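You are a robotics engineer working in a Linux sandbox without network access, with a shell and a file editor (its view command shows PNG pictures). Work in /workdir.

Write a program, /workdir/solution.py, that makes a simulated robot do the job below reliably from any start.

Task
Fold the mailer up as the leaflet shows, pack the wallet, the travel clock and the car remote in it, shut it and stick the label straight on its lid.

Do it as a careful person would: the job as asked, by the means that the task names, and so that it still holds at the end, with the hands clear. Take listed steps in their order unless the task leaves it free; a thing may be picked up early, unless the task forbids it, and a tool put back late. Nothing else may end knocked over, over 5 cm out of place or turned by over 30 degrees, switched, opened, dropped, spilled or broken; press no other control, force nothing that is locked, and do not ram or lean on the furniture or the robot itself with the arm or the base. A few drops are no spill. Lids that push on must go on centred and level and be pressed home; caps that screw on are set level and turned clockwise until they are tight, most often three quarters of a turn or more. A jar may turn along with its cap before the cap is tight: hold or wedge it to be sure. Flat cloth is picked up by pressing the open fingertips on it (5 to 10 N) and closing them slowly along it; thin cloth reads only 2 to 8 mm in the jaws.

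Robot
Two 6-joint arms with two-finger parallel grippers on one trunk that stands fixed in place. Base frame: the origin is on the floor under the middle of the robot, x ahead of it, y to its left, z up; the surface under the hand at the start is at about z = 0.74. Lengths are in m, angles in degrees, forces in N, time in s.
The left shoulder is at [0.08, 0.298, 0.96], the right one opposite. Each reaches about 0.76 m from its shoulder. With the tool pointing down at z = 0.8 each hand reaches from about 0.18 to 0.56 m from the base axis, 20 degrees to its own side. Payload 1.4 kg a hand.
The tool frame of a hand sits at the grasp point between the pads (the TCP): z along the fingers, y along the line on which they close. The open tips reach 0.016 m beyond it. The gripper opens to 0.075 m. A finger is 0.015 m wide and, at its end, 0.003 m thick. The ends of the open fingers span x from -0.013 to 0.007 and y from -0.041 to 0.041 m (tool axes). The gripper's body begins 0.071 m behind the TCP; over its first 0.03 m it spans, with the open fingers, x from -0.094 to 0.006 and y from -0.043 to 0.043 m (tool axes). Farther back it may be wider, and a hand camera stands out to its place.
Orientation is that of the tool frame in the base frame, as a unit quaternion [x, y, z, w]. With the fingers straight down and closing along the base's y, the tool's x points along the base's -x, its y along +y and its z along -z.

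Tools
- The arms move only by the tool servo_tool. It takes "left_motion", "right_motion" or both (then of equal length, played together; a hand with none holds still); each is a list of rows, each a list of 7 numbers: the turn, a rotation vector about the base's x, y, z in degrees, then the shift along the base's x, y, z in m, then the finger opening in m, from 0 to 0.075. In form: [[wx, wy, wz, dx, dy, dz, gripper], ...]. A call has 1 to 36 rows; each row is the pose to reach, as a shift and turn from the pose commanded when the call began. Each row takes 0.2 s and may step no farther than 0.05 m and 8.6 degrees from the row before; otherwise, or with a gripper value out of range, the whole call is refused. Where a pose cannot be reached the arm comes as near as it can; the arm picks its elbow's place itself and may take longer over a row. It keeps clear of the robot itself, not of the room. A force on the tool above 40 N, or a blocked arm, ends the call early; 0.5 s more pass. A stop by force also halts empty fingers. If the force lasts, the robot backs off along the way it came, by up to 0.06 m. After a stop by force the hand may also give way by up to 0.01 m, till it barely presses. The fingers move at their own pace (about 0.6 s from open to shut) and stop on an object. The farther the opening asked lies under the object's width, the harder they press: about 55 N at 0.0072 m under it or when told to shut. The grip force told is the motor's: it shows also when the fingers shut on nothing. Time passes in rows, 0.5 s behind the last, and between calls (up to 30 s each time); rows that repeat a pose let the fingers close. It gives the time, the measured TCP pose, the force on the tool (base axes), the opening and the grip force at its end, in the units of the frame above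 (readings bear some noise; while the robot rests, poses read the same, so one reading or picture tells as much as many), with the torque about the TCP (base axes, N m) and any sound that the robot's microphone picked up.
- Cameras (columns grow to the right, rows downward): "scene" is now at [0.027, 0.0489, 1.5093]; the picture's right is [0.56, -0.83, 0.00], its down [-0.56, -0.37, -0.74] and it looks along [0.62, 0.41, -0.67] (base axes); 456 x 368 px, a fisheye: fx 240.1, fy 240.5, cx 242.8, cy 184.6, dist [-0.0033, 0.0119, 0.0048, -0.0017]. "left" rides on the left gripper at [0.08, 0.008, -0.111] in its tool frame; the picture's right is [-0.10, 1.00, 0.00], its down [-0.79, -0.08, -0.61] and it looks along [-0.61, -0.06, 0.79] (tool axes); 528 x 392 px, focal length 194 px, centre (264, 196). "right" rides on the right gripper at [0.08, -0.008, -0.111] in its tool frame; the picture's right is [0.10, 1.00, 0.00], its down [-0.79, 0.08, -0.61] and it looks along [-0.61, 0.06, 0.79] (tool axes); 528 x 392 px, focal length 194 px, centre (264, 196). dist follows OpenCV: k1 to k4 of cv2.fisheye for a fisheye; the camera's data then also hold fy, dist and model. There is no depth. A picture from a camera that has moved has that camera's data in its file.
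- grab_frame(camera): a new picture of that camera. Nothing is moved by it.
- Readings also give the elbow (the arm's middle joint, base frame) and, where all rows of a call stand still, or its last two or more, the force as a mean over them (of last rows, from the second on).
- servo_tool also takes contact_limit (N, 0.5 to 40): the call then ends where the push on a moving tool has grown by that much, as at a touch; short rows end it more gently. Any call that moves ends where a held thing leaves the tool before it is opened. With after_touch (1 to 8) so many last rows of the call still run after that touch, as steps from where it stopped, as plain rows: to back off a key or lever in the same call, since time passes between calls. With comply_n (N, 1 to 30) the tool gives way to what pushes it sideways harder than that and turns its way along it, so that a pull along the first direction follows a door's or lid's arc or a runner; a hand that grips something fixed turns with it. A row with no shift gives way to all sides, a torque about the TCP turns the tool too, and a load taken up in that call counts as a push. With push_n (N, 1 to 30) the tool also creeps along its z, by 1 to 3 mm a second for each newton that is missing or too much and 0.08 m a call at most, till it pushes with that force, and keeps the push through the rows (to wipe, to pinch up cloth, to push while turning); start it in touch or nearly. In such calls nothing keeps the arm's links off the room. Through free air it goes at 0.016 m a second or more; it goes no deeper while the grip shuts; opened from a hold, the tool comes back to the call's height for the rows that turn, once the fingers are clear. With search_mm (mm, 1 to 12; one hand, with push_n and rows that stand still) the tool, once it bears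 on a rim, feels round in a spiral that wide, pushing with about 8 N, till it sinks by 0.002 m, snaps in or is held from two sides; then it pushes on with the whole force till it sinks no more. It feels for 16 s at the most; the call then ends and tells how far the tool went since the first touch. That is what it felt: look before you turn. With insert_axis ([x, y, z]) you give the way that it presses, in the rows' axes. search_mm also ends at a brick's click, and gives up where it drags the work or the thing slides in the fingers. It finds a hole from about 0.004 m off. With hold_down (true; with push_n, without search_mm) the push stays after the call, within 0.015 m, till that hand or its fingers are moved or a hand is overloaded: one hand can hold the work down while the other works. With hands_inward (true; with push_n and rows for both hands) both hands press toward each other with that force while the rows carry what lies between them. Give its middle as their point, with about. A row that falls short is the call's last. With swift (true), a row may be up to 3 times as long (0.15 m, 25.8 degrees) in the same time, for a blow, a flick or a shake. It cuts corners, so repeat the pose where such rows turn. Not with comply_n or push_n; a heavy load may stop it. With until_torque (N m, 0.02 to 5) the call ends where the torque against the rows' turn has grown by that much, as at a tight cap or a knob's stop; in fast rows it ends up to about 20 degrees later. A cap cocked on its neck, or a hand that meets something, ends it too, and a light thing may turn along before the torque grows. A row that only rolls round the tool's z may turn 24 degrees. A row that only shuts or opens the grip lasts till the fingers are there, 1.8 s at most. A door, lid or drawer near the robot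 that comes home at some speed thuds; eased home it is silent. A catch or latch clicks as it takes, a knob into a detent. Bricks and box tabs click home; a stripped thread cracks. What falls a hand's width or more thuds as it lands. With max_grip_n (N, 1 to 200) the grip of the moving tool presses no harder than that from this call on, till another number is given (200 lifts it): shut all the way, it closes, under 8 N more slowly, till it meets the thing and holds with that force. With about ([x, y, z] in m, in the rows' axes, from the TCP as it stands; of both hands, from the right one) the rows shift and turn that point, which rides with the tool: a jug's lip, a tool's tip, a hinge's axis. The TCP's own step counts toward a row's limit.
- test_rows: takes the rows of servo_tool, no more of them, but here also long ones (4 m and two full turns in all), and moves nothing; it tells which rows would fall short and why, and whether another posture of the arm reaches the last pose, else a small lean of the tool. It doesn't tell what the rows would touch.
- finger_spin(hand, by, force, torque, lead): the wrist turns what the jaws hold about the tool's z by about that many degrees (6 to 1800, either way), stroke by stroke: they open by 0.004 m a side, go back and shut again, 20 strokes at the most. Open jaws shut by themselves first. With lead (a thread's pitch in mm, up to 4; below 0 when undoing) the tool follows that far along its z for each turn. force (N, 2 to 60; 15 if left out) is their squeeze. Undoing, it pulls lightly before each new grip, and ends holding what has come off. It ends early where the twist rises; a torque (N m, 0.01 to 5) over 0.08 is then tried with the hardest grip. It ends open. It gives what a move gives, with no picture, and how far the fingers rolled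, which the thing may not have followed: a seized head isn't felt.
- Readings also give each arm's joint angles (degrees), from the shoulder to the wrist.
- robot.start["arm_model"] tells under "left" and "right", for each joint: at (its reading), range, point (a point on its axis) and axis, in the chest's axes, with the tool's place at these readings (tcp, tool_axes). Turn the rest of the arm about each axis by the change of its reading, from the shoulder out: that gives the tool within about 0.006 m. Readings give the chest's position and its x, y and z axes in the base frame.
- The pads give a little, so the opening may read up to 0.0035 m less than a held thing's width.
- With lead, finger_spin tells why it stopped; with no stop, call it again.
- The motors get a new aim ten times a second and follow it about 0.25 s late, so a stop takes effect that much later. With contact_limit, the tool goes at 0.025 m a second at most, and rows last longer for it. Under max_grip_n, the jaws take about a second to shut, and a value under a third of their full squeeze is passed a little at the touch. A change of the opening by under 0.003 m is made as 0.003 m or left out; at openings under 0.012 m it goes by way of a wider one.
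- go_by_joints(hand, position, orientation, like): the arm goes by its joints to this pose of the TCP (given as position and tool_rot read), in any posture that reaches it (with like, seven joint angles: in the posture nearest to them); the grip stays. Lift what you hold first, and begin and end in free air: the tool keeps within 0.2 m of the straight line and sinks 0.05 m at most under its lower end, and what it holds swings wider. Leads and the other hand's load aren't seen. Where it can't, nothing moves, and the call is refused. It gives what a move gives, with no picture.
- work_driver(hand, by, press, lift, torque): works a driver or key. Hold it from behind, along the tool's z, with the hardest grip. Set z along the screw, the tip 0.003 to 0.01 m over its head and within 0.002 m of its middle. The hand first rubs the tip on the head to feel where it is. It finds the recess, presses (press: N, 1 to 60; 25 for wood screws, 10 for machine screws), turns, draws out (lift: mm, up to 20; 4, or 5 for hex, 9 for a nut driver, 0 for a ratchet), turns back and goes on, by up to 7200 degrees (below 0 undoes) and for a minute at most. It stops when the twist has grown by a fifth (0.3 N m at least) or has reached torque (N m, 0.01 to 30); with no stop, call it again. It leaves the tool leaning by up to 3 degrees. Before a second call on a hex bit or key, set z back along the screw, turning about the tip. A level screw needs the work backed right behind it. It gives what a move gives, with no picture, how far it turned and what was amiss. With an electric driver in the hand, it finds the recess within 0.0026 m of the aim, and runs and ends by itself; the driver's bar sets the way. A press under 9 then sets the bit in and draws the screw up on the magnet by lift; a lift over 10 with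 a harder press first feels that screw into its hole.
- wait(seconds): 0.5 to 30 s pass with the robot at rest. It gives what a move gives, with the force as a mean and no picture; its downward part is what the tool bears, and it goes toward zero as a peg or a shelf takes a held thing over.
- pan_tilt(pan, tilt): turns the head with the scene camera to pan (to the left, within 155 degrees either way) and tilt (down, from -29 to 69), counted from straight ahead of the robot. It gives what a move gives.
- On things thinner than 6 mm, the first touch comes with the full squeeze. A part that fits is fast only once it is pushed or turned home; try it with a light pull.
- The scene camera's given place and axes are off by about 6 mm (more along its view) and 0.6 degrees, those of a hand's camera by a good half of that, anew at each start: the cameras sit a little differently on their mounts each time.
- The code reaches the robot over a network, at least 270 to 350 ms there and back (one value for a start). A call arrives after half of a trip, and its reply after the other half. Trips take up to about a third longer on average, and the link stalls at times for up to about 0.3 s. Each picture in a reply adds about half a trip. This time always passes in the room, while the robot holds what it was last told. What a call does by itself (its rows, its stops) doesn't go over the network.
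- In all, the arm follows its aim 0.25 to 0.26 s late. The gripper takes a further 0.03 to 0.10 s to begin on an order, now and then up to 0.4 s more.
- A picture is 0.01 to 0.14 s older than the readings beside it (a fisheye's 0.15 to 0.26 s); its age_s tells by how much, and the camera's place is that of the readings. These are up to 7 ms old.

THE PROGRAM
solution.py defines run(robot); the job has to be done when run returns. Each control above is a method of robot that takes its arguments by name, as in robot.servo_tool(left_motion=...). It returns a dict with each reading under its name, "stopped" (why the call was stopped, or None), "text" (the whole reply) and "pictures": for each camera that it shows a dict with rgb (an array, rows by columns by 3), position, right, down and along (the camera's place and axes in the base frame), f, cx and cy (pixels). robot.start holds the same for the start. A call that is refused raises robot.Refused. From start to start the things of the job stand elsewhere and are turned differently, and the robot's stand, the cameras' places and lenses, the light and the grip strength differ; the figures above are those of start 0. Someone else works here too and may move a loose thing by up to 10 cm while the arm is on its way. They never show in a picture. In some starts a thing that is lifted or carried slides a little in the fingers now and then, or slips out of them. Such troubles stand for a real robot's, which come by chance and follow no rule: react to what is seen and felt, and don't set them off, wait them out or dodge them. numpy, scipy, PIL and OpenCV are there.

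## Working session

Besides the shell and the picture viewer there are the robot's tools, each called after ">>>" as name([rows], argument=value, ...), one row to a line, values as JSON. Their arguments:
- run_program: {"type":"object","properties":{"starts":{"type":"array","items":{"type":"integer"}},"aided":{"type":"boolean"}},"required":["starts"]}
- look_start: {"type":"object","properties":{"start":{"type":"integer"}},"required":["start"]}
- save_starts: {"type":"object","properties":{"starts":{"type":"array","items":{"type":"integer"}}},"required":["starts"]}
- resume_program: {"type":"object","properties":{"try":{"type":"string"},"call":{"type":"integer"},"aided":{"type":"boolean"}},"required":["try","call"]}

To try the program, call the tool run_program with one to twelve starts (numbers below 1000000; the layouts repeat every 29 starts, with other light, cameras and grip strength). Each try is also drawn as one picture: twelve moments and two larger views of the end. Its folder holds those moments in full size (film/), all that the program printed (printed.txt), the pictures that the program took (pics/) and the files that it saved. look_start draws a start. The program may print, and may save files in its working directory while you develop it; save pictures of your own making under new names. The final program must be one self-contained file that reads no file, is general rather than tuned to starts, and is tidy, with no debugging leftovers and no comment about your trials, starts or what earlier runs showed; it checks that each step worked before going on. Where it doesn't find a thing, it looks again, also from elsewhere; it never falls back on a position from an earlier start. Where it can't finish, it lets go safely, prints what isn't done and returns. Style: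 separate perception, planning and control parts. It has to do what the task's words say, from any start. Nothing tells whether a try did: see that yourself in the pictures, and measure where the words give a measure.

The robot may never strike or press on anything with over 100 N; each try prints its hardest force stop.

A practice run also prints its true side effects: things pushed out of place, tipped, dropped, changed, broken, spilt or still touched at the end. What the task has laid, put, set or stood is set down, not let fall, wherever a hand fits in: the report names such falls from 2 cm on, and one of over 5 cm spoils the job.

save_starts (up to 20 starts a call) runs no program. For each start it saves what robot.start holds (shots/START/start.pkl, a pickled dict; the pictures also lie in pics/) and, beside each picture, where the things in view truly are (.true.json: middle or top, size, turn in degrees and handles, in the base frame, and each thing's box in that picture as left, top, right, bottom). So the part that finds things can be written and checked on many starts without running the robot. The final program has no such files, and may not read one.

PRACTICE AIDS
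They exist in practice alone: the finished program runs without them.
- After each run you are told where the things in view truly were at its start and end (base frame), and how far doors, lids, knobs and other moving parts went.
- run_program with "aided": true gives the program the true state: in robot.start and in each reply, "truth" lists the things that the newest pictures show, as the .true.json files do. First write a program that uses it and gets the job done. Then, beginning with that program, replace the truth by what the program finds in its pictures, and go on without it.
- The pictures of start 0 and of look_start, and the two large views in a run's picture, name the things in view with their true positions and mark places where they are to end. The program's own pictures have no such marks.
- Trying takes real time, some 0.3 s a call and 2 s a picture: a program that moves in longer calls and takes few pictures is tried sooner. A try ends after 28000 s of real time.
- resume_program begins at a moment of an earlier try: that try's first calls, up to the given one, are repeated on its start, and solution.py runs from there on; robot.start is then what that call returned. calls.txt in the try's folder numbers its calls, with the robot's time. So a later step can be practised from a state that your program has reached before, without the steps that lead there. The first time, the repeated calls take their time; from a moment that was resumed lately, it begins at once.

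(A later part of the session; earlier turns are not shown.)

>>> run_program(starts=[84,85,86,87,88,89,90,91,92,93,94,95], aided=false)

```text
start 84: the program ran to its end; ended at 1468 s after 508 calls; force stops 0; side effects: none; picture: runs/128_start84/film.png
truly, at the start (base frame, m): mailer middle [0.457, 0.09, 0.741], turned -136.0 degrees; wallet middle [0.366, 0.34, 0.748], turned 91.0 degrees; mailer inside top [0.46, 0.087, 0.743], turned -136.0 degrees; travel clock middle [0.459, 0.413, 0.748], turned -40.0 degrees; car remote middle [0.384, -0.2, 0.748], turned -41.0 degrees; label middle [0.643, -0.36, 0.815], turned -70.0 degrees; mailer right inner wall middle [0.307, -0.058, 0.741], turned to -0.0 degrees (shut 90.0, open 0.0); mailer right wall top middle [0.334, -0.031, 0.741], turned to -0.0 degrees (shut 90.0, open 0.0); mailer right outer wall middle [0.362, -0.004, 0.741], turned to -0.0 degrees (shut 90.0, open 0.0); mailer front wall middle [0.398, 0.15, 0.741], turned to 0.0 degrees (shut 90.0, open 0.0); mailer right back ear middle [0.432, -0.051, 0.741], turned to 0.0 degrees (shut 90.0, open 0.0); mailer right front ear middle [0.316, 0.067, 0.741], turned to -0.0 degrees (shut 90.0, open 0.0); mailer left front ear middle [0.482, 0.23, 0.741], turned to -0.0 degrees (shut 90.0, open 0.0); mailer right lid wing middle [0.493, -0.108, 0.741], turned to 0.0 degrees (shut 90.0, open 0.0); mailer back wall middle [0.517, 0.029, 0.741], turned to -0.0 degrees (shut 90.0, open 0.0); mailer left outer wall middle [0.553, 0.184, 0.741], turned to -0.0 degrees (shut 90.0, open 0.0)
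truly, at the end (base frame, m): label middle [0.419, -0.009, 0.812], turned -86.0 degrees
truly, parts that move: mailer right inner wall turns from 90 (shut) to 0 (open) degrees: -0 at the start, -0 to 126.8 on the way, 89.6 at the end; mailer right wall top turns from 90 (shut) to 0 (open) degrees: -0 at the start, -0.8 to 90.2 on the way, 89.8 at the end; mailer right outer wall turns from 90 (shut) to 0 (open) degrees: -0 at the start, -0.4 to 90.3 on the way, 89.6 at the end; mailer front wall turns from 90 (shut) to 0 (open) degrees: 0 at the start, 0 to 142 on the way, 89.3 at the end; mailer right back ear turns from 90 (shut) to 0 (open) degrees: 0 at the start, -6.4 to 156.3 on the way, 89.4 at the end; mailer right front ear turns from 90 (shut) to 0 (open) degrees: -0 at the start, -11.5 to 154.8 on the way, 89.4 at the end; mailer left front ear turns from 90 (shut) to 0 (open) degrees: -0 at the start, -11.5 to 150.7 on the way, 89.4 at the end; mailer right lid wing turns from 90 (shut) to 0 (open) degrees: 0 at the start, 0 to 156.9 on the way, 89.2 at the end
The mailer is packed and shut. Its label lies within 1 degrees of straight.

start 85: the program ran to its end; ended at 1452 s after 490 calls; force stops 0; side effects: none; picture: runs/128_start85/film.png
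truly, at the start (base frame, m): mailer middle [0.389, 0.134, 0.741], turned -117.0 degrees; wallet middle [0.441, 0.476, 0.748], turned -125.0 degrees; mailer inside top [0.392, 0.133, 0.743], turned -117.0 degrees; travel clock middle [0.578, 0.385, 0.748], turned -90.0 degrees; car remote middle [0.663, -0.064, 0.748], turned -139.0 degrees; label middle [0.583, -0.244, 0.815], turned -101.0 degrees; mailer left front ear middle [0.367, 0.276, 0.741], turned to -0.0 degrees (shut 90.0, open 0.0); label feeder middle [0.63, -0.253, 0.777], turned -101.0 degrees; mailer right inner wall middle [0.294, -0.054, 0.741], turned to -0.0 degrees (shut 90.0, open 0.0); mailer left inner wall middle [0.483, 0.323, 0.741], turned to -0.0 degrees (shut 90.0, open 0.0); mailer left wall top middle [0.466, 0.289, 0.741], turned to -0.0 degrees (shut 90.0, open 0.0); mailer left outer wall middle [0.449, 0.254, 0.741], turned to -0.0 degrees (shut 90.0, open 0.0)
truly, at the end (base frame, m): label middle [0.42, 0.002, 0.812], turned -89.0 degrees
truly, parts that move: mailer left front ear turns from 90 (shut) to 0 (open) degrees: -0 at the start, -13.7 to 138.6 on the way, 89.4 at the end; mailer right inner wall turns from 90 (shut) to 0 (open) degrees: -0 at the start, -0 to 126.1 on the way, 89.9 at the end; mailer left inner wall turns from 90 (shut) to 0 (open) degrees: -0 at the start, -0 to 134.5 on the way, 89.2 at the end; mailer left wall top turns from 90 (shut) to 0 (open) degrees: -0 at the start, -0 to 90.5 on the way, 90.2 at the end; mailer left outer wall turns from 90 (shut) to 0 (open) degrees: -0 at the start, -1.5 to 90.4 on the way, 89.6 at the end; mailer right lid wing turns from 90 (shut) to 0 (open) degrees: 0 at the start, 0 to 157 on the way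, 89.2 at the end; mailer right back ear turns from 90 (shut) to 0 (open) degrees: 0 at the start, -5.9 to 158.9 on the way, 89.4 at the end; mailer lid turns from 90 (shut) to 0 (open) degrees: -0 at the start, -1.5 to 91.5 on the way, 91.3 at the end
The mailer is packed and shut. Its label lies within 1 degrees of straight.

start 86: the program ran to its end; ended at 1539 s after 518 calls; force stops 0; side effects: none; picture: runs/128_start86/film.png
truly, at the start (base frame, m): mailer middle [0.339, 0.063, 0.741], turned -127.0 degrees; wallet middle [0.56, 0.194, 0.748], turned -97.0 degrees; mailer inside top [0.342, 0.061, 0.743], turned -127.0 degrees; travel clock middle [0.407, 0.375, 0.748], turned 45.0 degrees; car remote middle [0.401, -0.26, 0.748], turned -104.0 degrees; label middle [0.542, -0.422, 0.815], turned -120.0 degrees; mailer right back ear middle [0.336, -0.08, 0.741], turned to 0.0 degrees (shut 90.0, open 0.0); mailer right wall top middle [0.236, -0.075, 0.741], turned to -0.0 degrees (shut 90.0, open 0.0); mailer right outer wall middle [0.259, -0.044, 0.741], turned to -0.0 degrees (shut 90.0, open 0.0); mailer right lid wing middle [0.405, -0.127, 0.741], turned to 0.0 degrees (shut 90.0, open 0.0); mailer right inner wall middle [0.213, -0.106, 0.741], turned to -0.0 degrees (shut 90.0, open 0.0); mailer front wall middle [0.271, 0.113, 0.741], turned to 0.0 degrees (shut 90.0, open 0.0); mailer left front ear middle [0.342, 0.206, 0.741], turned to -0.0 degrees (shut 90.0, open 0.0); mailer back wall middle [0.407, 0.013, 0.741], turned to -0.0 degrees (shut 90.0, open 0.0); mailer right front ear middle [0.203, 0.019, 0.741], turned to -0.0 degrees (shut 90.0, open 0.0); mailer lid middle [0.473, -0.037, 0.741], turned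 to -0.0 degrees (shut 90.0, open 0.0)
truly, at the end (base frame, m): label middle [0.422, -0.001, 0.812], turned -85.0 degrees
truly, parts that move: mailer right back ear turns from 90 (shut) to 0 (open) degrees: 0 at the start, -5.5 to 154.2 on the way, 89.4 at the end; mailer right wall top turns from 90 (shut) to 0 (open) degrees: -0 at the start, -0.7 to 90.4 on the way, 89.9 at the end; mailer right outer wall turns from 90 (shut) to 0 (open) degrees: -0 at the start, -0 to 90.3 on the way, 89.6 at the end; mailer right lid wing turns from 90 (shut) to 0 (open) degrees: 0 at the start, 0 to 155.8 on the way, 89.2 at the end; mailer right inner wall turns from 90 (shut) to 0 (open) degrees: -0 at the start, -0 to 129.3 on the way, 89.6 at the end; mailer front wall turns from 90 (shut) to 0 (open) degrees: 0 at the start, 0 to 143.2 on the way, 89.3 at the end; mailer left front ear turns from 90 (shut) to 0 (open) degrees: -0 at the start, -14.1 to 139.3 on the way, 89.4 at the end; mailer back wall turns from 90 (shut) to 0 (open) degrees: -0 at the start, -0 to 91.1 on the way, 91.1 at the end
The mailer is packed and shut. Its label lies within 1 degrees of straight.

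start 87: the program ran to its end; ended at 1633 s after 549 calls; force stops 0; side effects: none; picture: runs/128_start87/film.png
truly, at the start (base frame, m): mailer middle [0.415, 0.146, 0.741], turned 22.0 degrees; wallet middle [0.37, 0.535, 0.748], turned -57.0 degrees; mailer inside top [0.414, 0.15, 0.743], turned 22.0 degrees; travel clock middle [0.541, 0.518, 0.748], turned -55.0 degrees; car remote middle [0.407, -0.11, 0.748], turned 50.0 degrees; label middle [0.441, -0.235, 0.815], turned -90.0 degrees; mailer left lid wing middle [0.249, 0.259, 0.741], turned to 0.0 degrees (shut 90.0, open 0.0); mailer lid middle [0.353, 0.302, 0.741], turned to -0.0 degrees (shut 90.0, open 0.0); mailer left back ear middle [0.276, 0.18, 0.741], turned to 0.0 degrees (shut 90.0, open 0.0); mailer back wall middle [0.384, 0.225, 0.741], turned to -0.0 degrees (shut 90.0, open 0.0); mailer tuck flap middle [0.324, 0.375, 0.741], turned to -0.0 degrees (shut 90.0, open 0.0); label feeder middle [0.489, -0.235, 0.777], turned -90.0 degrees; mailer left outer wall middle [0.291, 0.096, 0.741], turned to -0.0 degrees (shut 90.0, open 0.0); mailer right lid wing middle [0.459, 0.342, 0.741], turned to 0.0 degrees (shut 90.0, open 0.0); mailer left wall top middle [0.254, 0.082, 0.741], turned to -0.0 degrees (shut 90.0, open 0.0); mailer right back ear middle [0.493, 0.266, 0.741], turned to 0.0 degrees (shut 90.0, open 0.0)
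truly, at the end (base frame, m): label middle [0.422, 0.016, 0.812], turned -89.0 degrees
truly, parts that move: mailer left lid wing turns from 90 (shut) to 0 (open) degrees: 0 at the start, -1.7 to 156.4 on the way, 89.2 at the end; mailer lid turns from 90 (shut) to 0 (open) degrees: -0 at the start, -1.5 to 91.5 on the way, 91.4 at the end; mailer left back ear turns from 90 (shut) to 0 (open) degrees: 0 at the start, -1.3 to 151.9 on the way, 89.4 at the end; mailer back wall turns from 90 (shut) to 0 (open) degrees: -0 at the start, -0 to 91.1 on the way, 91.1 at the end; mailer tuck flap turns from 90 (shut) to 0 (open) degrees: -0 at the start, -2 to 145.6 on the way, 88.3 at the end; mailer left outer wall turns from 90 (shut) to 0 (open) degrees: -0 at the start, -1 to 90.4 on the way, 89.6 at the end; mailer right lid wing turns from 90 (shut) to 0 (open) degrees: 0 at the start, 0 to 155.5 on the way, 89.2 at the end; mailer left wall top turns from 90 (shut) to 0 (open) degrees: -0 at the start, -0 to 90.6 on the way, 90.2 at the end
Interrupted: stopped in row 1 (left hand): the held thing left the tool; the commanded pose is now the measured one.
The mailer is packed and shut. Its label lies within 2 degrees of straight.

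start 88: the program ran to its end; ended at 1426 s after 496 calls; force stops 0; side effects: none; picture: runs/128_start88/film.png
truly, at the start (base frame, m): mailer middle [0.449, 0.007, 0.741], turned -132.0 degrees; wallet middle [0.358, 0.34, 0.748], turned 89.0 degrees; mailer inside top [0.452, 0.005, 0.743], turned -132.0 degrees; travel clock middle [0.296, 0.175, 0.748], turned 55.0 degrees; car remote middle [0.411, -0.285, 0.748], turned 38.0 degrees; label middle [0.351, -0.435, 0.815], turned -96.0 degrees; mailer right inner wall middle [0.309, -0.15, 0.741], turned to -0.0 degrees (shut 90.0, open 0.0); mailer right wall top middle [0.334, -0.122, 0.741], turned to -0.0 degrees (shut 90.0, open 0.0); mailer right outer wall middle [0.36, -0.093, 0.741], turned to -0.0 degrees (shut 90.0, open 0.0); mailer front wall middle [0.386, 0.063, 0.741], turned to 0.0 degrees (shut 90.0, open 0.0); mailer right front ear middle [0.31, -0.025, 0.741], turned to -0.0 degrees (shut 90.0, open 0.0); mailer right back ear middle [0.434, -0.135, 0.741], turned to 0.0 degrees (shut 90.0, open 0.0); mailer left front ear middle [0.464, 0.15, 0.741], turned to -0.0 degrees (shut 90.0, open 0.0); mailer right lid wing middle [0.498, -0.188, 0.741], turned to 0.0 degrees (shut 90.0, open 0.0); mailer back wall middle [0.512, -0.049, 0.741], turned to -0.0 degrees (shut 90.0, open 0.0); mailer left outer wall middle [0.538, 0.108, 0.741], turned to -0.0 degrees (shut 90.0, open 0.0)
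truly, at the end (base frame, m): label middle [0.42, -0.004, 0.812], turned -86.0 degrees; label feeder middle [0.398, -0.44, 0.777], turned -96.0 degrees
truly, parts that move: mailer right inner wall turns from 90 (shut) to 0 (open) degrees: -0 at the start, -0 to 129.1 on the way, 89.9 at the end; mailer right wall top turns from 90 (shut) to 0 (open) degrees: -0 at the start, -0.7 to 89.9 on the way, 89.5 at the end; mailer right outer wall turns from 90 (shut) to 0 (open) degrees: -0 at the start, -0.1 to 90.4 on the way, 89.6 at the end; mailer front wall turns from 90 (shut) to 0 (open) degrees: 0 at the start, 0 to 144 on the way, 89.3 at the end; mailer right front ear turns from 90 (shut) to 0 (open) degrees: -0 at the start, -16 to 154.8 on the way, 89.4 at the end; mailer right back ear turns from 90 (shut) to 0 (open) degrees: 0 at the start, -5.3 to 155.2 on the way, 89.4 at the end; mailer left front ear turns from 90 (shut) to 0 (open) degrees: -0 at the start, -16 to 139.7 on the way, 89.4 at the end; mailer right lid wing turns from 90 (shut) to 0 (open) degrees: 0 at the start, 0 to 155.5 on the way, 89.2 at the end
The mailer is packed and shut. Its label lies within 1 degrees of straight.

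start 89: the program ran to its end; ended at 1420 s after 492 calls; force stops 0; side effects: none; picture: runs/128_start89/film.png
truly, at the start (base frame, m): mailer middle [0.375, -0.074, 0.741], turned -39.0 degrees; wallet middle [0.307, 0.388, 0.748], turned -1.0 degrees; mailer inside top [0.378, -0.071, 0.743], turned -39.0 degrees; travel clock middle [0.523, 0.28, 0.748], turned 6.0 degrees; car remote middle [0.256, -0.52, 0.748], turned 117.0 degrees; label middle [0.463, -0.438, 0.815], turned -95.0 degrees; mailer front wall middle [0.322, -0.139, 0.741], turned to 0.0 degrees (shut 90.0, open 0.0); mailer right front ear middle [0.412, -0.212, 0.741], turned to -0.0 degrees (shut 90.0, open 0.0); mailer right outer wall middle [0.479, -0.159, 0.741], turned to -0.0 degrees (shut 90.0, open 0.0); mailer left front ear middle [0.233, -0.064, 0.741], turned to -0.0 degrees (shut 90.0, open 0.0); mailer right wall top middle [0.509, -0.184, 0.741], turned to -0.0 degrees (shut 90.0, open 0.0); mailer right inner wall middle [0.538, -0.208, 0.741], turned to -0.0 degrees (shut 90.0, open 0.0); label feeder middle [0.51, -0.442, 0.777], turned -95.0 degrees; mailer left outer wall middle [0.272, 0.011, 0.741], turned to -0.0 degrees (shut 90.0, open 0.0); mailer right back ear middle [0.518, -0.084, 0.741], turned to 0.0 degrees (shut 90.0, open 0.0); mailer back wall middle [0.429, -0.008, 0.741], turned to -0.0 degrees (shut 90.0, open 0.0)
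truly, at the end (base frame, m): label middle [0.415, -0.008, 0.812], turned -89.0 degrees; label feeder middle [0.51, -0.442, 0.777], turned -95.0 degrees
truly, parts that move: mailer front wall turns from 90 (shut) to 0 (open) degrees: 0 at the start, 0 to 142.7 on the way, 89.3 at the end; mailer right front ear turns from 90 (shut) to 0 (open) degrees: -0 at the start, -13 to 153.4 on the way, 89.4 at the end; mailer right outer wall turns from 90 (shut) to 0 (open) degrees: -0 at the start, -0.4 to 90.3 on the way, 89.6 at the end; mailer left front ear turns from 90 (shut) to 0 (open) degrees: -0 at the start, -13 to 139.9 on the way, 89.4 at the end; mailer right wall top turns from 90 (shut) to 0 (open) degrees: -0 at the start, -0.3 to 90.3 on the way, 90 at the end; mailer right inner wall turns from 90 (shut) to 0 (open) degrees: -0 at the start, -0 to 128.9 on the way, 89.4 at the end; mailer left outer wall turns from 90 (shut) to 0 (open) degrees: -0 at the start, -0.3 to 90.3 on the way, 89.6 at the end; mailer right back ear turns from 90 (shut) to 0 (open) degrees: 0 at the start, -5.2 to 155.1 on the way, 89.4 at the end
The mailer is packed and shut. Its label lies within 1 degrees of straight.

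start 90: the program ran to its end; ended at 1433 s after 499 calls; force stops 1, the hardest at 43 N; side effects: none; picture: runs/128_start90/film.png
truly, at the start (base frame, m): mailer middle [0.445, -0.031, 0.741], turned -96.0 degrees; wallet middle [0.261, 0.142, 0.748], turned 173.0 degrees; mailer inside top [0.449, -0.032, 0.743], turned -96.0 degrees; travel clock middle [0.271, 0.347, 0.748], turned 132.0 degrees; car remote middle [0.36, -0.309, 0.748], turned -38.0 degrees; label middle [0.325, -0.467, 0.815], turned -105.0 degrees; mailer right front ear middle [0.351, -0.138, 0.741], turned to -0.0 degrees (shut 90.0, open 0.0); mailer right wall top middle [0.427, -0.203, 0.741], turned to -0.0 degrees (shut 90.0, open 0.0); mailer right inner wall middle [0.423, -0.241, 0.741], turned to -0.0 degrees (shut 90.0, open 0.0); mailer right outer wall middle [0.431, -0.164, 0.741], turned to -0.0 degrees (shut 90.0, open 0.0); mailer front wall middle [0.362, -0.022, 0.741], turned to 0.0 degrees (shut 90.0, open 0.0); mailer left front ear middle [0.375, 0.093, 0.741], turned to -0.0 degrees (shut 90.0, open 0.0); mailer right back ear middle [0.516, -0.156, 0.741], turned to 0.0 degrees (shut 90.0, open 0.0); mailer left outer wall middle [0.459, 0.102, 0.741], turned to -0.0 degrees (shut 90.0, open 0.0); mailer left wall top middle [0.464, 0.141, 0.741], turned to -0.0 degrees (shut 90.0, open 0.0); mailer left inner wall middle [0.468, 0.178, 0.741], turned to -0.0 degrees (shut 90.0, open 0.0)
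truly, at the end (base frame, m): label middle [0.413, 0.003, 0.812], turned -88.0 degrees; label feeder middle [0.371, -0.479, 0.777], turned -105.0 degrees
truly, parts that move: mailer right front ear turns from 90 (shut) to 0 (open) degrees: -0 at the start, -16.5 to 156.5 on the way, 89.4 at the end; mailer right wall top turns from 90 (shut) to 0 (open) degrees: -0 at the start, -0.5 to 90.1 on the way, 89.7 at the end; mailer right inner wall turns from 90 (shut) to 0 (open) degrees: -0 at the start, -0 to 126.8 on the way, 89.7 at the end; mailer right outer wall turns from 90 (shut) to 0 (open) degrees: -0 at the start, -1 to 90.3 on the way, 89.6 at the end; mailer front wall turns from 90 (shut) to 0 (open) degrees: 0 at the start, 0 to 144 on the way, 89.3 at the end; mailer left front ear turns from 90 (shut) to 0 (open) degrees: -0 at the start, -16.5 to 138.7 on the way, 89.4 at the end; mailer right back ear turns from 90 (shut) to 0 (open) degrees: 0 at the start, -6.5 to 157.6 on the way, 89.4 at the end; mailer left outer wall turns from 90 (shut) to 0 (open) degrees: -0 at the start, -1.3 to 90.4 on the way, 89.6 at the end
Interrupted: stopped in row 15 (left hand): the force on the tool passed its limit at 43 N (the readings are from after the stop); the commanded pose is now the measured one.
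The mailer is packed and shut. Its label lies within 1 degrees of straight.

start 91: the program ran to its end; ended at 1535 s after 520 calls; force stops 0; side effects: none; picture: runs/128_start91/film.png
truly, at the start (base frame, m): mailer middle [0.425, 0.053, 0.741], turned -88.0 degrees; wallet middle [0.523, 0.448, 0.748], turned -65.0 degrees; mailer inside top [0.429, 0.053, 0.743], turned -88.0 degrees; travel clock middle [0.354, 0.417, 0.748], turned 59.0 degrees; car remote middle [0.625, -0.164, 0.748], turned -148.0 degrees; label middle [0.574, -0.28, 0.815], turned -111.0 degrees; mailer left front ear middle [0.339, 0.167, 0.741], turned to -0.0 degrees (shut 90.0, open 0.0); mailer front wall middle [0.341, 0.051, 0.741], turned to 0.0 degrees (shut 90.0, open 0.0); mailer left outer wall middle [0.422, 0.187, 0.741], turned to -0.0 degrees (shut 90.0, open 0.0); mailer left wall top middle [0.421, 0.226, 0.741], turned to -0.0 degrees (shut 90.0, open 0.0); mailer left inner wall middle [0.42, 0.264, 0.741], turned to -0.0 degrees (shut 90.0, open 0.0); mailer left back ear middle [0.505, 0.172, 0.741], turned to 0.0 degrees (shut 90.0, open 0.0); mailer right front ear middle [0.346, -0.065, 0.741], turned to -0.0 degrees (shut 90.0, open 0.0); mailer back wall middle [0.51, 0.055, 0.741], turned to -0.0 degrees (shut 90.0, open 0.0); mailer right outer wall middle [0.429, -0.081, 0.741], turned to -0.0 degrees (shut 90.0, open 0.0); mailer right inner wall middle [0.431, -0.157, 0.741], turned to -0.0 degrees (shut 90.0, open 0.0)
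truly, at the end (base frame, m): label middle [0.412, -0.006, 0.812], turned -86.0 degrees
truly, parts that move: mailer left front ear turns from 90 (shut) to 0 (open) degrees: -0 at the start, -15.1 to 157.6 on the way, 89.4 at the end; mailer front wall turns from 90 (shut) to 0 (open) degrees: 0 at the start, 0 to 143.7 on the way, 89.3 at the end; mailer left outer wall turns from 90 (shut) to 0 (open) degrees: -0 at the start, -1.1 to 90.4 on the way, 89.6 at the end; mailer left wall top turns from 90 (shut) to 0 (open) degrees: -0 at the start, -0 to 90.2 on the way, 89.8 at the end; mailer left inner wall turns from 90 (shut) to 0 (open) degrees: -0 at the start, -0 to 134.1 on the way, 89.6 at the end; mailer left back ear turns from 90 (shut) to 0 (open) degrees: 0 at the start, -1.3 to 150.8 on the way, 89.4 at the end; mailer right front ear turns from 90 (shut) to 0 (open) degrees: -0 at the start, -15.1 to 156.1 on the way, 89.4 at the end; mailer back wall turns from 90 (shut) to 0 (open) degrees: -0 at the start, -0 to 91.1 on the way, 91.1 at the end
The mailer is packed and shut. Its label lies within 1 degrees of straight.

start 92: the program ran to its end; ended at 1462 s after 507 calls; force stops 0; side effects: none; picture: runs/128_start92/film.png
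truly, at the start (base frame, m): mailer middle [0.322, 0.004, 0.741], turned -100.0 degrees; wallet middle [0.362, 0.359, 0.748], turned 103.0 degrees; mailer inside top [0.326, 0.003, 0.743], turned -100.0 degrees; travel clock middle [0.497, 0.348, 0.748], turned -82.0 degrees; car remote middle [0.568, -0.24, 0.748], turned 64.0 degrees; label middle [0.393, -0.44, 0.815], turned -80.0 degrees; mailer left outer wall middle [0.346, 0.136, 0.741], turned to -0.0 degrees (shut 90.0, open 0.0); mailer left front ear middle [0.261, 0.134, 0.741], turned to -0.0 degrees (shut 90.0, open 0.0); mailer left wall top middle [0.353, 0.174, 0.741], turned to -0.0 degrees (shut 90.0, open 0.0); mailer left inner wall middle [0.36, 0.212, 0.741], turned to -0.0 degrees (shut 90.0, open 0.0); mailer left back ear middle [0.425, 0.104, 0.741], turned to 0.0 degrees (shut 90.0, open 0.0); mailer front wall middle [0.239, 0.019, 0.741], turned to -0.0 degrees (shut 90.0, open 0.0); label feeder middle [0.44, -0.432, 0.777], turned -80.0 degrees; mailer back wall middle [0.406, -0.011, 0.741], turned to -0.0 degrees (shut 90.0, open 0.0); mailer left lid wing middle [0.506, 0.085, 0.741], turned to 0.0 degrees (shut 90.0, open 0.0); mailer lid middle [0.487, -0.026, 0.741], turned to -0.0 degrees (shut 90.0, open 0.0)
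truly, at the end (base frame, m): label middle [0.422, -0.026, 0.812], turned -87.0 degrees; label feeder middle [0.44, -0.432, 0.777], turned -80.0 degrees
truly, parts that move: mailer left outer wall turns from 90 (shut) to 0 (open) degrees: -0 at the start, -0.4 to 90.4 on the way, 89.6 at the end; mailer left front ear turns from 90 (shut) to 0 (open) degrees: -0 at the start, -13 to 162 on the way, 89.4 at the end; mailer left wall top turns from 90 (shut) to 0 (open) degrees: -0 at the start, -0 to 89.8 on the way, 89.5 at the end; mailer left inner wall turns from 90 (shut) to 0 (open) degrees: -0 at the start, -0 to 128.2 on the way, 89.9 at the end; mailer left back ear turns from 90 (shut) to 0 (open) degrees: 0 at the start, -1.3 to 151.2 on the way, 89.4 at the end; mailer front wall turns from 90 (shut) to 0 (open) degrees: -0 at the start, -0 to 142.7 on the way, 89.3 at the end; mailer back wall turns from 90 (shut) to 0 (open) degrees: -0 at the start, -0 to 91.1 on the way, 91.1 at the end; mailer left lid wing turns from 90 (shut) to 0 (open) degrees: 0 at the start, -1 to 156.2 on the way, 89.2 at the end
The mailer is packed and shut. Its label lies within 1 degrees of straight.

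start 93: the program ran to its end; ended at 1585 s after 555 calls; force stops 0; side effects: none; picture: runs/128_start93/film.png
truly, at the start (base frame, m): mailer middle [0.422, 0.165, 0.741], turned 79.0 degrees; wallet middle [0.366, 0.442, 0.748], turned -65.0 degrees; mailer inside top [0.418, 0.166, 0.743], turned 79.0 degrees; travel clock middle [0.527, 0.546, 0.748], turned 0.0 degrees; car remote middle [0.346, -0.231, 0.748], turned -124.0 degrees; label middle [0.58, -0.202, 0.815], turned -108.0 degrees; mailer right lid wing middle [0.281, 0.308, 0.741], turned to 0.0 degrees (shut 90.0, open 0.0); mailer lid middle [0.258, 0.198, 0.741], turned to -0.0 degrees (shut 90.0, open 0.0); mailer back wall middle [0.339, 0.182, 0.741], turned to -0.0 degrees (shut 90.0, open 0.0); mailer right back ear middle [0.364, 0.296, 0.741], turned to 0.0 degrees (shut 90.0, open 0.0); mailer left inner wall middle [0.38, -0.042, 0.741], turned to -0.0 degrees (shut 90.0, open 0.0); mailer left back ear middle [0.318, 0.067, 0.741], turned to 0.0 degrees (shut 90.0, open 0.0); mailer left wall top middle [0.388, -0.005, 0.741], turned to -0.0 degrees (shut 90.0, open 0.0); mailer left lid wing middle [0.237, 0.087, 0.741], turned to 0.0 degrees (shut 90.0, open 0.0); mailer tuck flap middle [0.18, 0.214, 0.741], turned to -0.0 degrees (shut 90.0, open 0.0); mailer left outer wall middle [0.395, 0.034, 0.741], turned to -0.0 degrees (shut 90.0, open 0.0)
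truly, at the end (base frame, m): label middle [0.419, -0.001, 0.812], turned -87.0 degrees
truly, parts that move: mailer right lid wing turns from 90 (shut) to 0 (open) degrees: 0 at the start, 0 to 155.4 on the way, 89.2 at the end; mailer lid turns from 90 (shut) to 0 (open) degrees: -0 at the start, -1.5 to 91.5 on the way, 91.3 at the end; mailer back wall turns from 90 (shut) to 0 (open) degrees: -0 at the start, -0 to 91.1 on the way, 91.1 at the end; mailer right back ear turns from 90 (shut) to 0 (open) degrees: 0 at the start, -6.4 to 156.2 on the way, 89.4 at the end; mailer left inner wall turns from 90 (shut) to 0 (open) degrees: -0 at the start, -0 to 131.9 on the way, 89.8 at the end; mailer left back ear turns from 90 (shut) to 0 (open) degrees: 0 at the start, -1.3 to 151.7 on the way, 89.4 at the end; mailer left wall top turns from 90 (shut) to 0 (open) degrees: -0 at the start, -0 to 90 on the way, 89.6 at the end; mailer left lid wing turns from 90 (shut) to 0 (open) degrees: 0 at the start, -1 to 154.9 on the way, 89.2 at the end
The mailer is packed and shut. Its label lies within 1 degrees of straight.

start 94: the program ran to its end; ended at 1634 s after 551 calls; force stops 1, the hardest at 40 N; side effects: none; picture: runs/128_start94/film.png
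truly, at the start (base frame, m): mailer middle [0.26, 0.121, 0.741], turned -111.0 degrees; wallet middle [0.243, 0.495, 0.748], turned 13.0 degrees; mailer inside top [0.264, 0.119, 0.743], turned -111.0 degrees; travel clock middle [0.438, 0.455, 0.748], turned -3.0 degrees; car remote middle [0.379, -0.253, 0.748], turned 9.0 degrees; label middle [0.514, -0.169, 0.815], turned -53.0 degrees; mailer left outer wall middle [0.309, 0.246, 0.741], turned to -0.0 degrees (shut 90.0, open 0.0); mailer left wall top middle [0.323, 0.282, 0.741], turned to -0.0 degrees (shut 90.0, open 0.0); mailer left front ear middle [0.225, 0.259, 0.741], turned to -0.0 degrees (shut 90.0, open 0.0); mailer left inner wall middle [0.336, 0.317, 0.741], turned to -0.0 degrees (shut 90.0, open 0.0); mailer left back ear middle [0.38, 0.199, 0.741], turned to 0.0 degrees (shut 90.0, open 0.0); mailer front wall middle [0.181, 0.151, 0.741], turned to -0.0 degrees (shut 90.0, open 0.0); mailer back wall middle [0.339, 0.09, 0.741], turned to -0.0 degrees (shut 90.0, open 0.0); mailer left lid wing middle [0.456, 0.166, 0.741], turned to 0.0 degrees (shut 90.0, open 0.0); mailer lid middle [0.416, 0.06, 0.741], turned to -0.0 degrees (shut 90.0, open 0.0); mailer right front ear middle [0.14, 0.042, 0.741], turned to -0.0 degrees (shut 90.0, open 0.0)
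truly, at the end (base frame, m): label middle [0.43, -0.004, 0.812], turned -87.0 degrees
truly, parts that move: mailer left outer wall turns from 90 (shut) to 0 (open) degrees: -0 at the start, -1.4 to 90.3 on the way, 89.6 at the end; mailer left wall top turns from 90 (shut) to 0 (open) degrees: -0 at the start, -0 to 89.7 on the way, 89.3 at the end; mailer left front ear turns from 90 (shut) to 0 (open) degrees: -0 at the start, -14.8 to 133.3 on the way, 89.4 at the end; mailer left inner wall turns from 90 (shut) to 0 (open) degrees: -0 at the start, -0 to 132.6 on the way, 90.1 at the end; mailer left back ear turns from 90 (shut) to 0 (open) degrees: 0 at the start, -1.3 to 148.5 on the way, 89.4 at the end; mailer front wall turns from 90 (shut) to 0 (open) degrees: -0 at the start, -0 to 143.6 on the way, 89.3 at the end; mailer back wall turns from 90 (shut) to 0 (open) degrees: -0 at the start, -0 to 91.1 on the way, 91.1 at the end; mailer left lid wing turns from 90 (shut) to 0 (open) degrees: 0 at the start, -1.8 to 158 on the way, 89.2 at the end
Interrupted: stopped in row 17 (left hand): the force on the tool passed its limit at 40 N (the readings are from after the stop); the commanded pose is now the measured one.
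The mailer is packed and shut. Its label lies within 2 degrees of straight.

start 95: the program ran to its end; ended at 1575 s after 520 calls; force stops 0; side effects: none; picture: runs/128_start95/film.png
truly, at the start (base frame, m): mailer middle [0.549, 0.127, 0.741], turned 106.0 degrees; wallet middle [0.487, 0.422, 0.748], turned 128.0 degrees; mailer inside top [0.545, 0.126, 0.743], turned 106.0 degrees; travel clock middle [0.615, 0.419, 0.748], turned -116.0 degrees; car remote middle [0.494, -0.431, 0.748], turned -71.0 degrees; label middle [0.647, -0.343, 0.815], turned -76.0 degrees; mailer right lid wing middle [0.357, 0.188, 0.741], turned to 0.0 degrees (shut 90.0, open 0.0); mailer tuck flap middle [0.312, 0.057, 0.741], turned to -0.0 degrees (shut 90.0, open 0.0); mailer lid middle [0.388, 0.079, 0.741], turned to -0.0 degrees (shut 90.0, open 0.0); mailer right back ear middle [0.436, 0.215, 0.741], turned to 0.0 degrees (shut 90.0, open 0.0); mailer back wall middle [0.467, 0.103, 0.741], turned to -0.0 degrees (shut 90.0, open 0.0); mailer left lid wing middle [0.421, -0.029, 0.741], turned to 0.0 degrees (shut 90.0, open 0.0); mailer right outer wall middle [0.511, 0.255, 0.741], turned to -0.0 degrees (shut 90.0, open 0.0); mailer right wall top middle [0.5, 0.293, 0.741], turned to -0.0 degrees (shut 90.0, open 0.0); mailer left back ear middle [0.502, -0.008, 0.741], turned to 0.0 degrees (shut 90.0, open 0.0); mailer right inner wall middle [0.489, 0.329, 0.741], turned to -0.0 degrees (shut 90.0, open 0.0)
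truly, at the end (base frame, m): label middle [0.43, 0.002, 0.812], turned -87.0 degrees
truly, parts that move: mailer right lid wing turns from 90 (shut) to 0 (open) degrees: 0 at the start, 0 to 154 on the way, 89.2 at the end; mailer tuck flap turns from 90 (shut) to 0 (open) degrees: -0 at the start, -1.5 to 142.8 on the way, 88.3 at the end; mailer lid turns from 90 (shut) to 0 (open) degrees: -0 at the start, -1.5 to 91.5 on the way, 91.3 at the end; mailer right back ear turns from 90 (shut) to 0 (open) degrees: 0 at the start, -6.3 to 153 on the way, 89.4 at the end; mailer back wall turns from 90 (shut) to 0 (open) degrees: -0 at the start, -0 to 91.1 on the way, 91.1 at the end; mailer left lid wing turns from 90 (shut) to 0 (open) degrees: 0 at the start, -0.1 to 158.2 on the way, 89.2 at the end; mailer right outer wall turns from 90 (shut) to 0 (open) degrees: -0 at the start, -0.4 to 90.3 on the way, 89.6 at the end; mailer right wall top turns from 90 (shut) to 0 (open) degrees: -0 at the start, -0.7 to 90 on the way, 89.6 at the end
The mailer is packed and shut. Its label lies within 1 degrees of straight.
```

View /workdir/runs/128_start84/film.png

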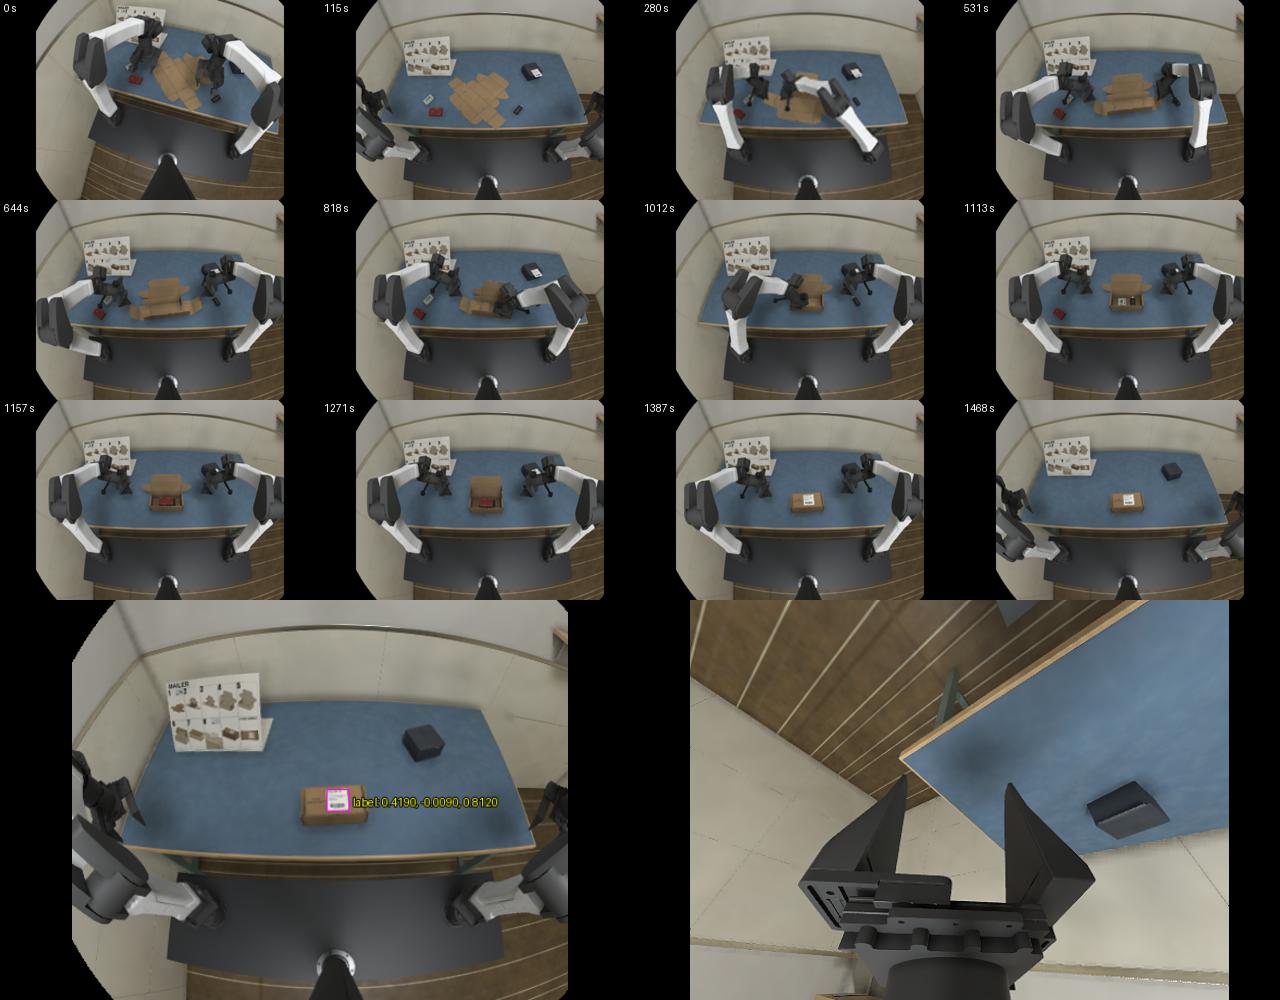

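```bash
cd /workdir; ls runs/128_start84 runs/128_start84/film; ls runs/128_start84/pics | tail -n 12; python -c "
from PIL import Image; import glob
for f in sorted(glob.glob('runs/128_start84/film/*')): print(f, Image.open(f).size)"; cat dev/multi.py
```

```text
runs/128_start84:
calls.txt
film
film.png
pics
printed.txt
solution.py

runs/128_start84/film:
00_0s.png
01_115s.png
02_280s.png
03_531s.png
04_644s.png
05_818s.png
06_1012s.png
07_1113s.png
08_1157s.png
09_1271s.png
10_1387s.png
11_1468s.png
533_scene.json
533_scene.png
534_right.json
534_right.png
535_left.json
535_left.png
536_scene.json
536_scene.png
537_right.json
537_right.png
538_left.json
538_left.png
runs/128_start84/film/00_0s.png (640, 400)
runs/128_start84/film/01_115s.png (640, 400)
runs/128_start84/film/02_280s.png (640, 400)
runs/128_start84/film/03_531s.png (640, 400)
runs/128_start84/film/04_644s.png (640, 400)
runs/128_start84/film/05_818s.png (640, 400)
runs/128_start84/film/06_1012s.png (640, 400)
runs/128_start84/film/07_1113s.png (640, 400)
runs/128_start84/film/08_1157s.png (640, 400)
runs/128_start84/film/09_1271s.png (640, 400)
runs/128_start84/film/10_1387s.png (640, 400)
runs/128_start84/film/11_1468s.png (640, 400)
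import sys,glob; sys.path.insert(0,'/workdir/dev'); import wrap as W, numpy as np, cv2
# multi.py scale crop cols RUN:call[,call] ...
sc=float(sys.argv[1]); crop=eval(sys.argv[2]); cols=int(sys.argv[3]); ims=[]
for a in sys.argv[4:]:
    run,calls=a.split(':'); calls=[int(c) for c in calls.split(',')]; d=glob.glob(f'/workdir/runs/{run}')[0]
    for n,name,k,r in W.read(d+'/log.bin'):
        if n in calls and name=='grab_frame':
            for cam,p in r['pictures'].items():
                im=np.array(p['rgb']) if not isinstance(p['rgb'],(bytes,str)) else None
                if crop: im=im[crop[1]:crop[3],crop[0]:crop[2]]
                im=cv2.resize(im,None,fx=sc,fy=sc,interpolation=cv2.INTER_CUBIC); cv2.putText(im,f'{run[-7:]} {n}',(3,12),0,0.45,(255,255,0),1); ims.append(im)
h,w=max(i.shape[0] for i in ims),max(i.shape[1] for i in ims); rows=-(-len(ims)//cols); S=np.zeros((rows*h,cols*w,3),np.uint8)
for i,im in enumerate(ims): S[i//cols*h:i//cols*h+im.shape[0],i%cols*w:i%cols*w+im.shape[1]]=im
cv2.imwrite('/workdir/v/a.png',S[...,::-1]); print(S.shape)
```

```bash
cd /workdir; cat > dev/ends.py <<'E'
import sys,glob,json,numpy as np,cv2
run=sys.argv[1]; ims=[]
for d in sorted(glob.glob(f'/workdir/runs/{run}_start*'),key=lambda d:int(d.split('start')[1])):
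    row=[]
    f=sorted(glob.glob(d+'/film/11_*'))[0]; im=cv2.imread(f); row.append(cv2.resize(im[150:260,250:400],None,fx=2,fy=2,interpolation=cv2.INTER_CUBIC))
    f=sorted(glob.glob(d+'/pics/*_right.png'))[-1]; im=cv2.imread(f); row.append(cv2.resize(im,(296,220),interpolation=cv2.INTER_AREA))
    t=np.hstack(row); cv2.putText(t,d.split('_')[-1],(3,14),0,0.5,(0,255,255),1); ims.append(t)
while len(ims)%2: ims.append(ims[0]*0)
cv2.imwrite('/workdir/v/ends.png',np.vstack([np.hstack(ims[i:i+2]) for i in range(0,len(ims),2)]))
E
python dev/ends.py 128
```

```text
(no output)
```

View /workdir/v/ends.png

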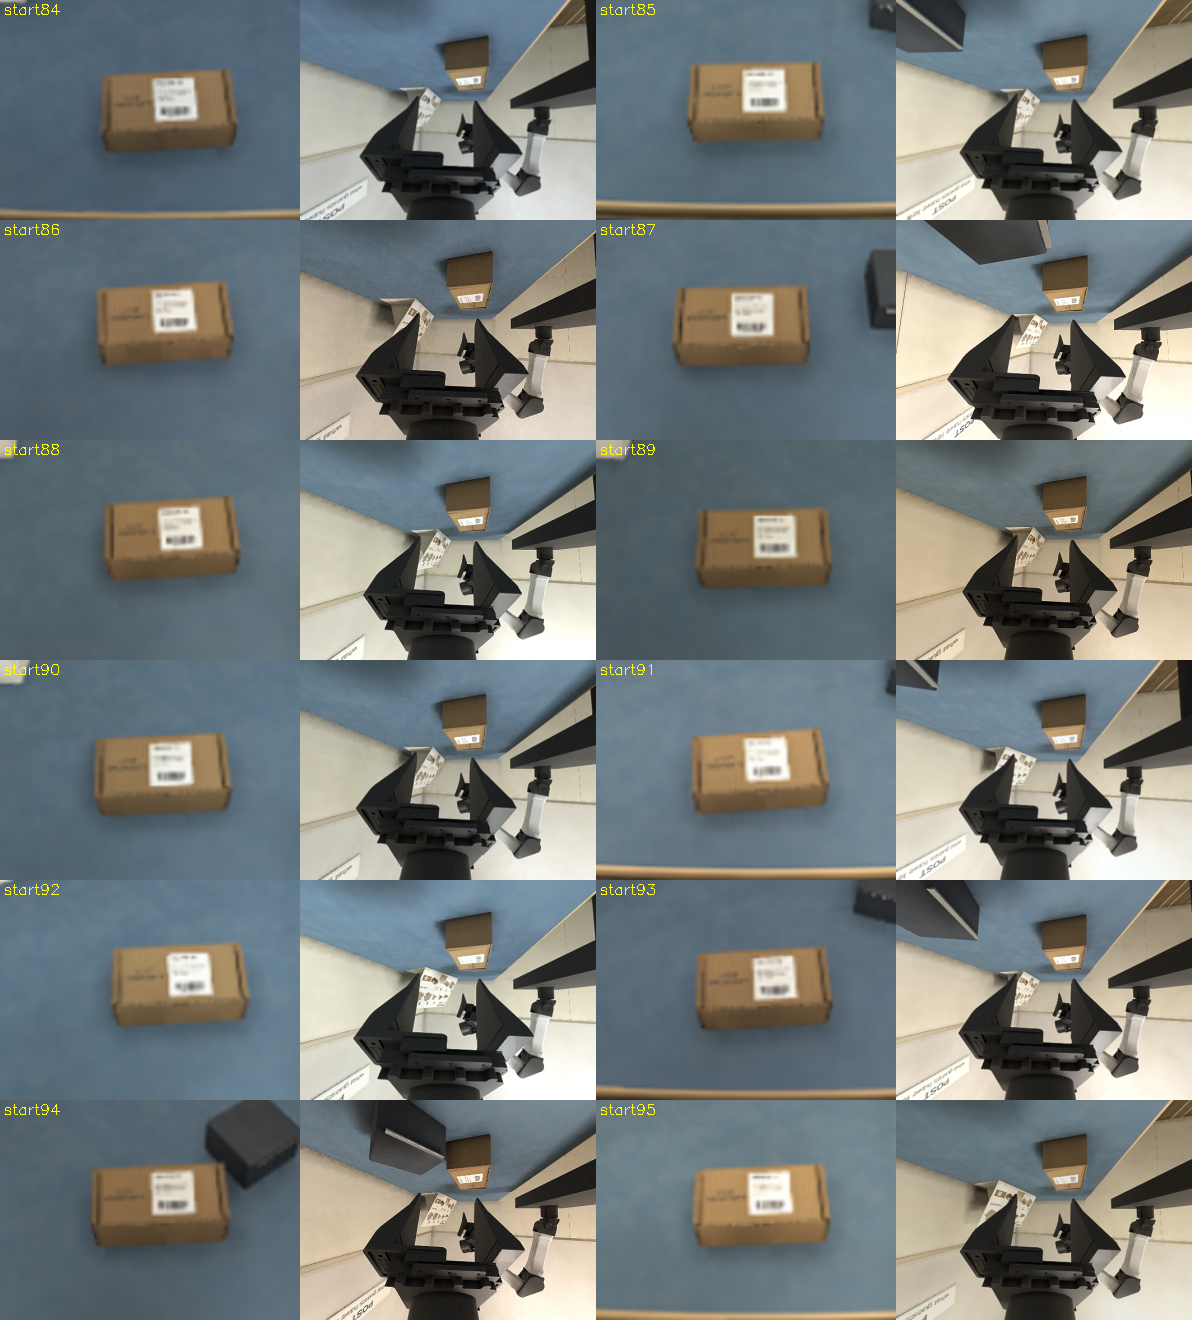

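```bash
cd /workdir; for s in 87 90 94; do echo == $s; head -n 3 runs/128_start$s/calls.txt | cut -c1-200; grep -n -i -B3 -A4 "stop\|left the tool" runs/128_start$s/calls.txt | cut -c1-220 | head -n 30; done; for s in 84 85; do ls runs/128_start$s/pics | grep png | wc -l; ls runs/128_start$s/pics | grep scene.png | tail -n 22 | tr '\n' ' '; done
```

```text
== 87
1 0.9 s go_by_joints
2 2.0 s go_by_joints
3 4.8 s servo_tool
== 90
1 0.9 s go_by_joints
2 1.9 s go_by_joints
3 5.7 s servo_tool
== 94
1 1.0 s go_by_joints
2 2.1 s go_by_joints
3 5.0 s servo_tool
186
357_scene.png 380_scene.png 389_scene.png 394_scene.png 399_scene.png 408_scene.png 411_scene.png 414_scene.png 423_scene.png 426_scene.png 429_scene.png 438_scene.png 441_scene.png 448_scene.png 453_scene.png 468_scene.png 482_scene.png 500_scene.png 516_scene.png 519_scene.png 533_scene.png 536_scene.png 179
331_scene.png 343_scene.png 352_scene.png 372_scene.png 381_scene.png 386_scene.png 391_scene.png 400_scene.png 403_scene.png 406_scene.png 415_scene.png 418_scene.png 421_scene.png 430_scene.png 433_scene.png 446_scene.png 461_scene.png 481_scene.png 497_scene.png 500_scene.png 514_scene.png 517_scene.png 
```

```bash
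cd /workdir; cat > dev/packed.py <<'E'
import sys,glob,numpy as np,cv2
run=sys.argv[1]; ims=[]
for d in sorted(glob.glob(f'/workdir/runs/{run}_start*'),key=lambda d:int(d.split('start')[1])):
    fs=sorted(glob.glob(d+'/pics/*_scene.png'))
    row=[cv2.resize(cv2.imread(fs[k])[110:220,190:300],None,fx=2,fy=2,interpolation=cv2.INTER_CUBIC) for k in (-11,-6)]
    row.append(cv2.resize(cv2.imread(sorted(glob.glob(d+'/film/11_*'))[0])[60:290,110:570],(440,220),interpolation=cv2.INTER_AREA))
    t=np.hstack(row); cv2.putText(t,d.split('_')[-1],(3,14),0,0.5,(0,255,255),1); ims.append(t)
while len(ims)%2: ims.append(ims[0]*0)
cv2.imwrite('/workdir/v/packed.png',np.vstack([np.hstack(ims[i:i+2]) for i in range(0,len(ims),2)]))
E
python dev/packed.py 128; cat runs/128_start87/printed.txt runs/128_start90/printed.txt; sed -n 280,300p runs/128_start90/calls.txt
```

```text
Interrupted: stopped in row 1 (left hand): the held thing left the tool; the commanded pose is now the measured one.
The mailer is packed and shut. Its label lies within 2 degrees of straight.
Interrupted: stopped in row 15 (left hand): the force on the tool passed its limit at 43 N (the readings are from after the stop); the commanded pose is now the measured one.
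The mailer is packed and shut. Its label lies within 1 degrees of straight.
280 776.9 s servo_tool
281 777.2 s grab_frame
282 777.6 s grab_frame
283 778.1 s grab_frame
284 780.5 s servo_tool
285 786.3 s servo_tool
286 790.8 s servo_tool
287 795.2 s servo_tool
288 797.4 s servo_tool
289 802.2 s servo_tool
290 802.5 s grab_frame
291 802.9 s grab_frame
292 803.3 s grab_frame
293 807.0 s servo_tool
294 815.0 s servo_tool
295 817.0 s servo_tool
296 819.8 s wait
297 824.0 s servo_tool
298 828.8 s servo_tool
299 829.1 s grab_frame
300 829.5 s grab_frame
```

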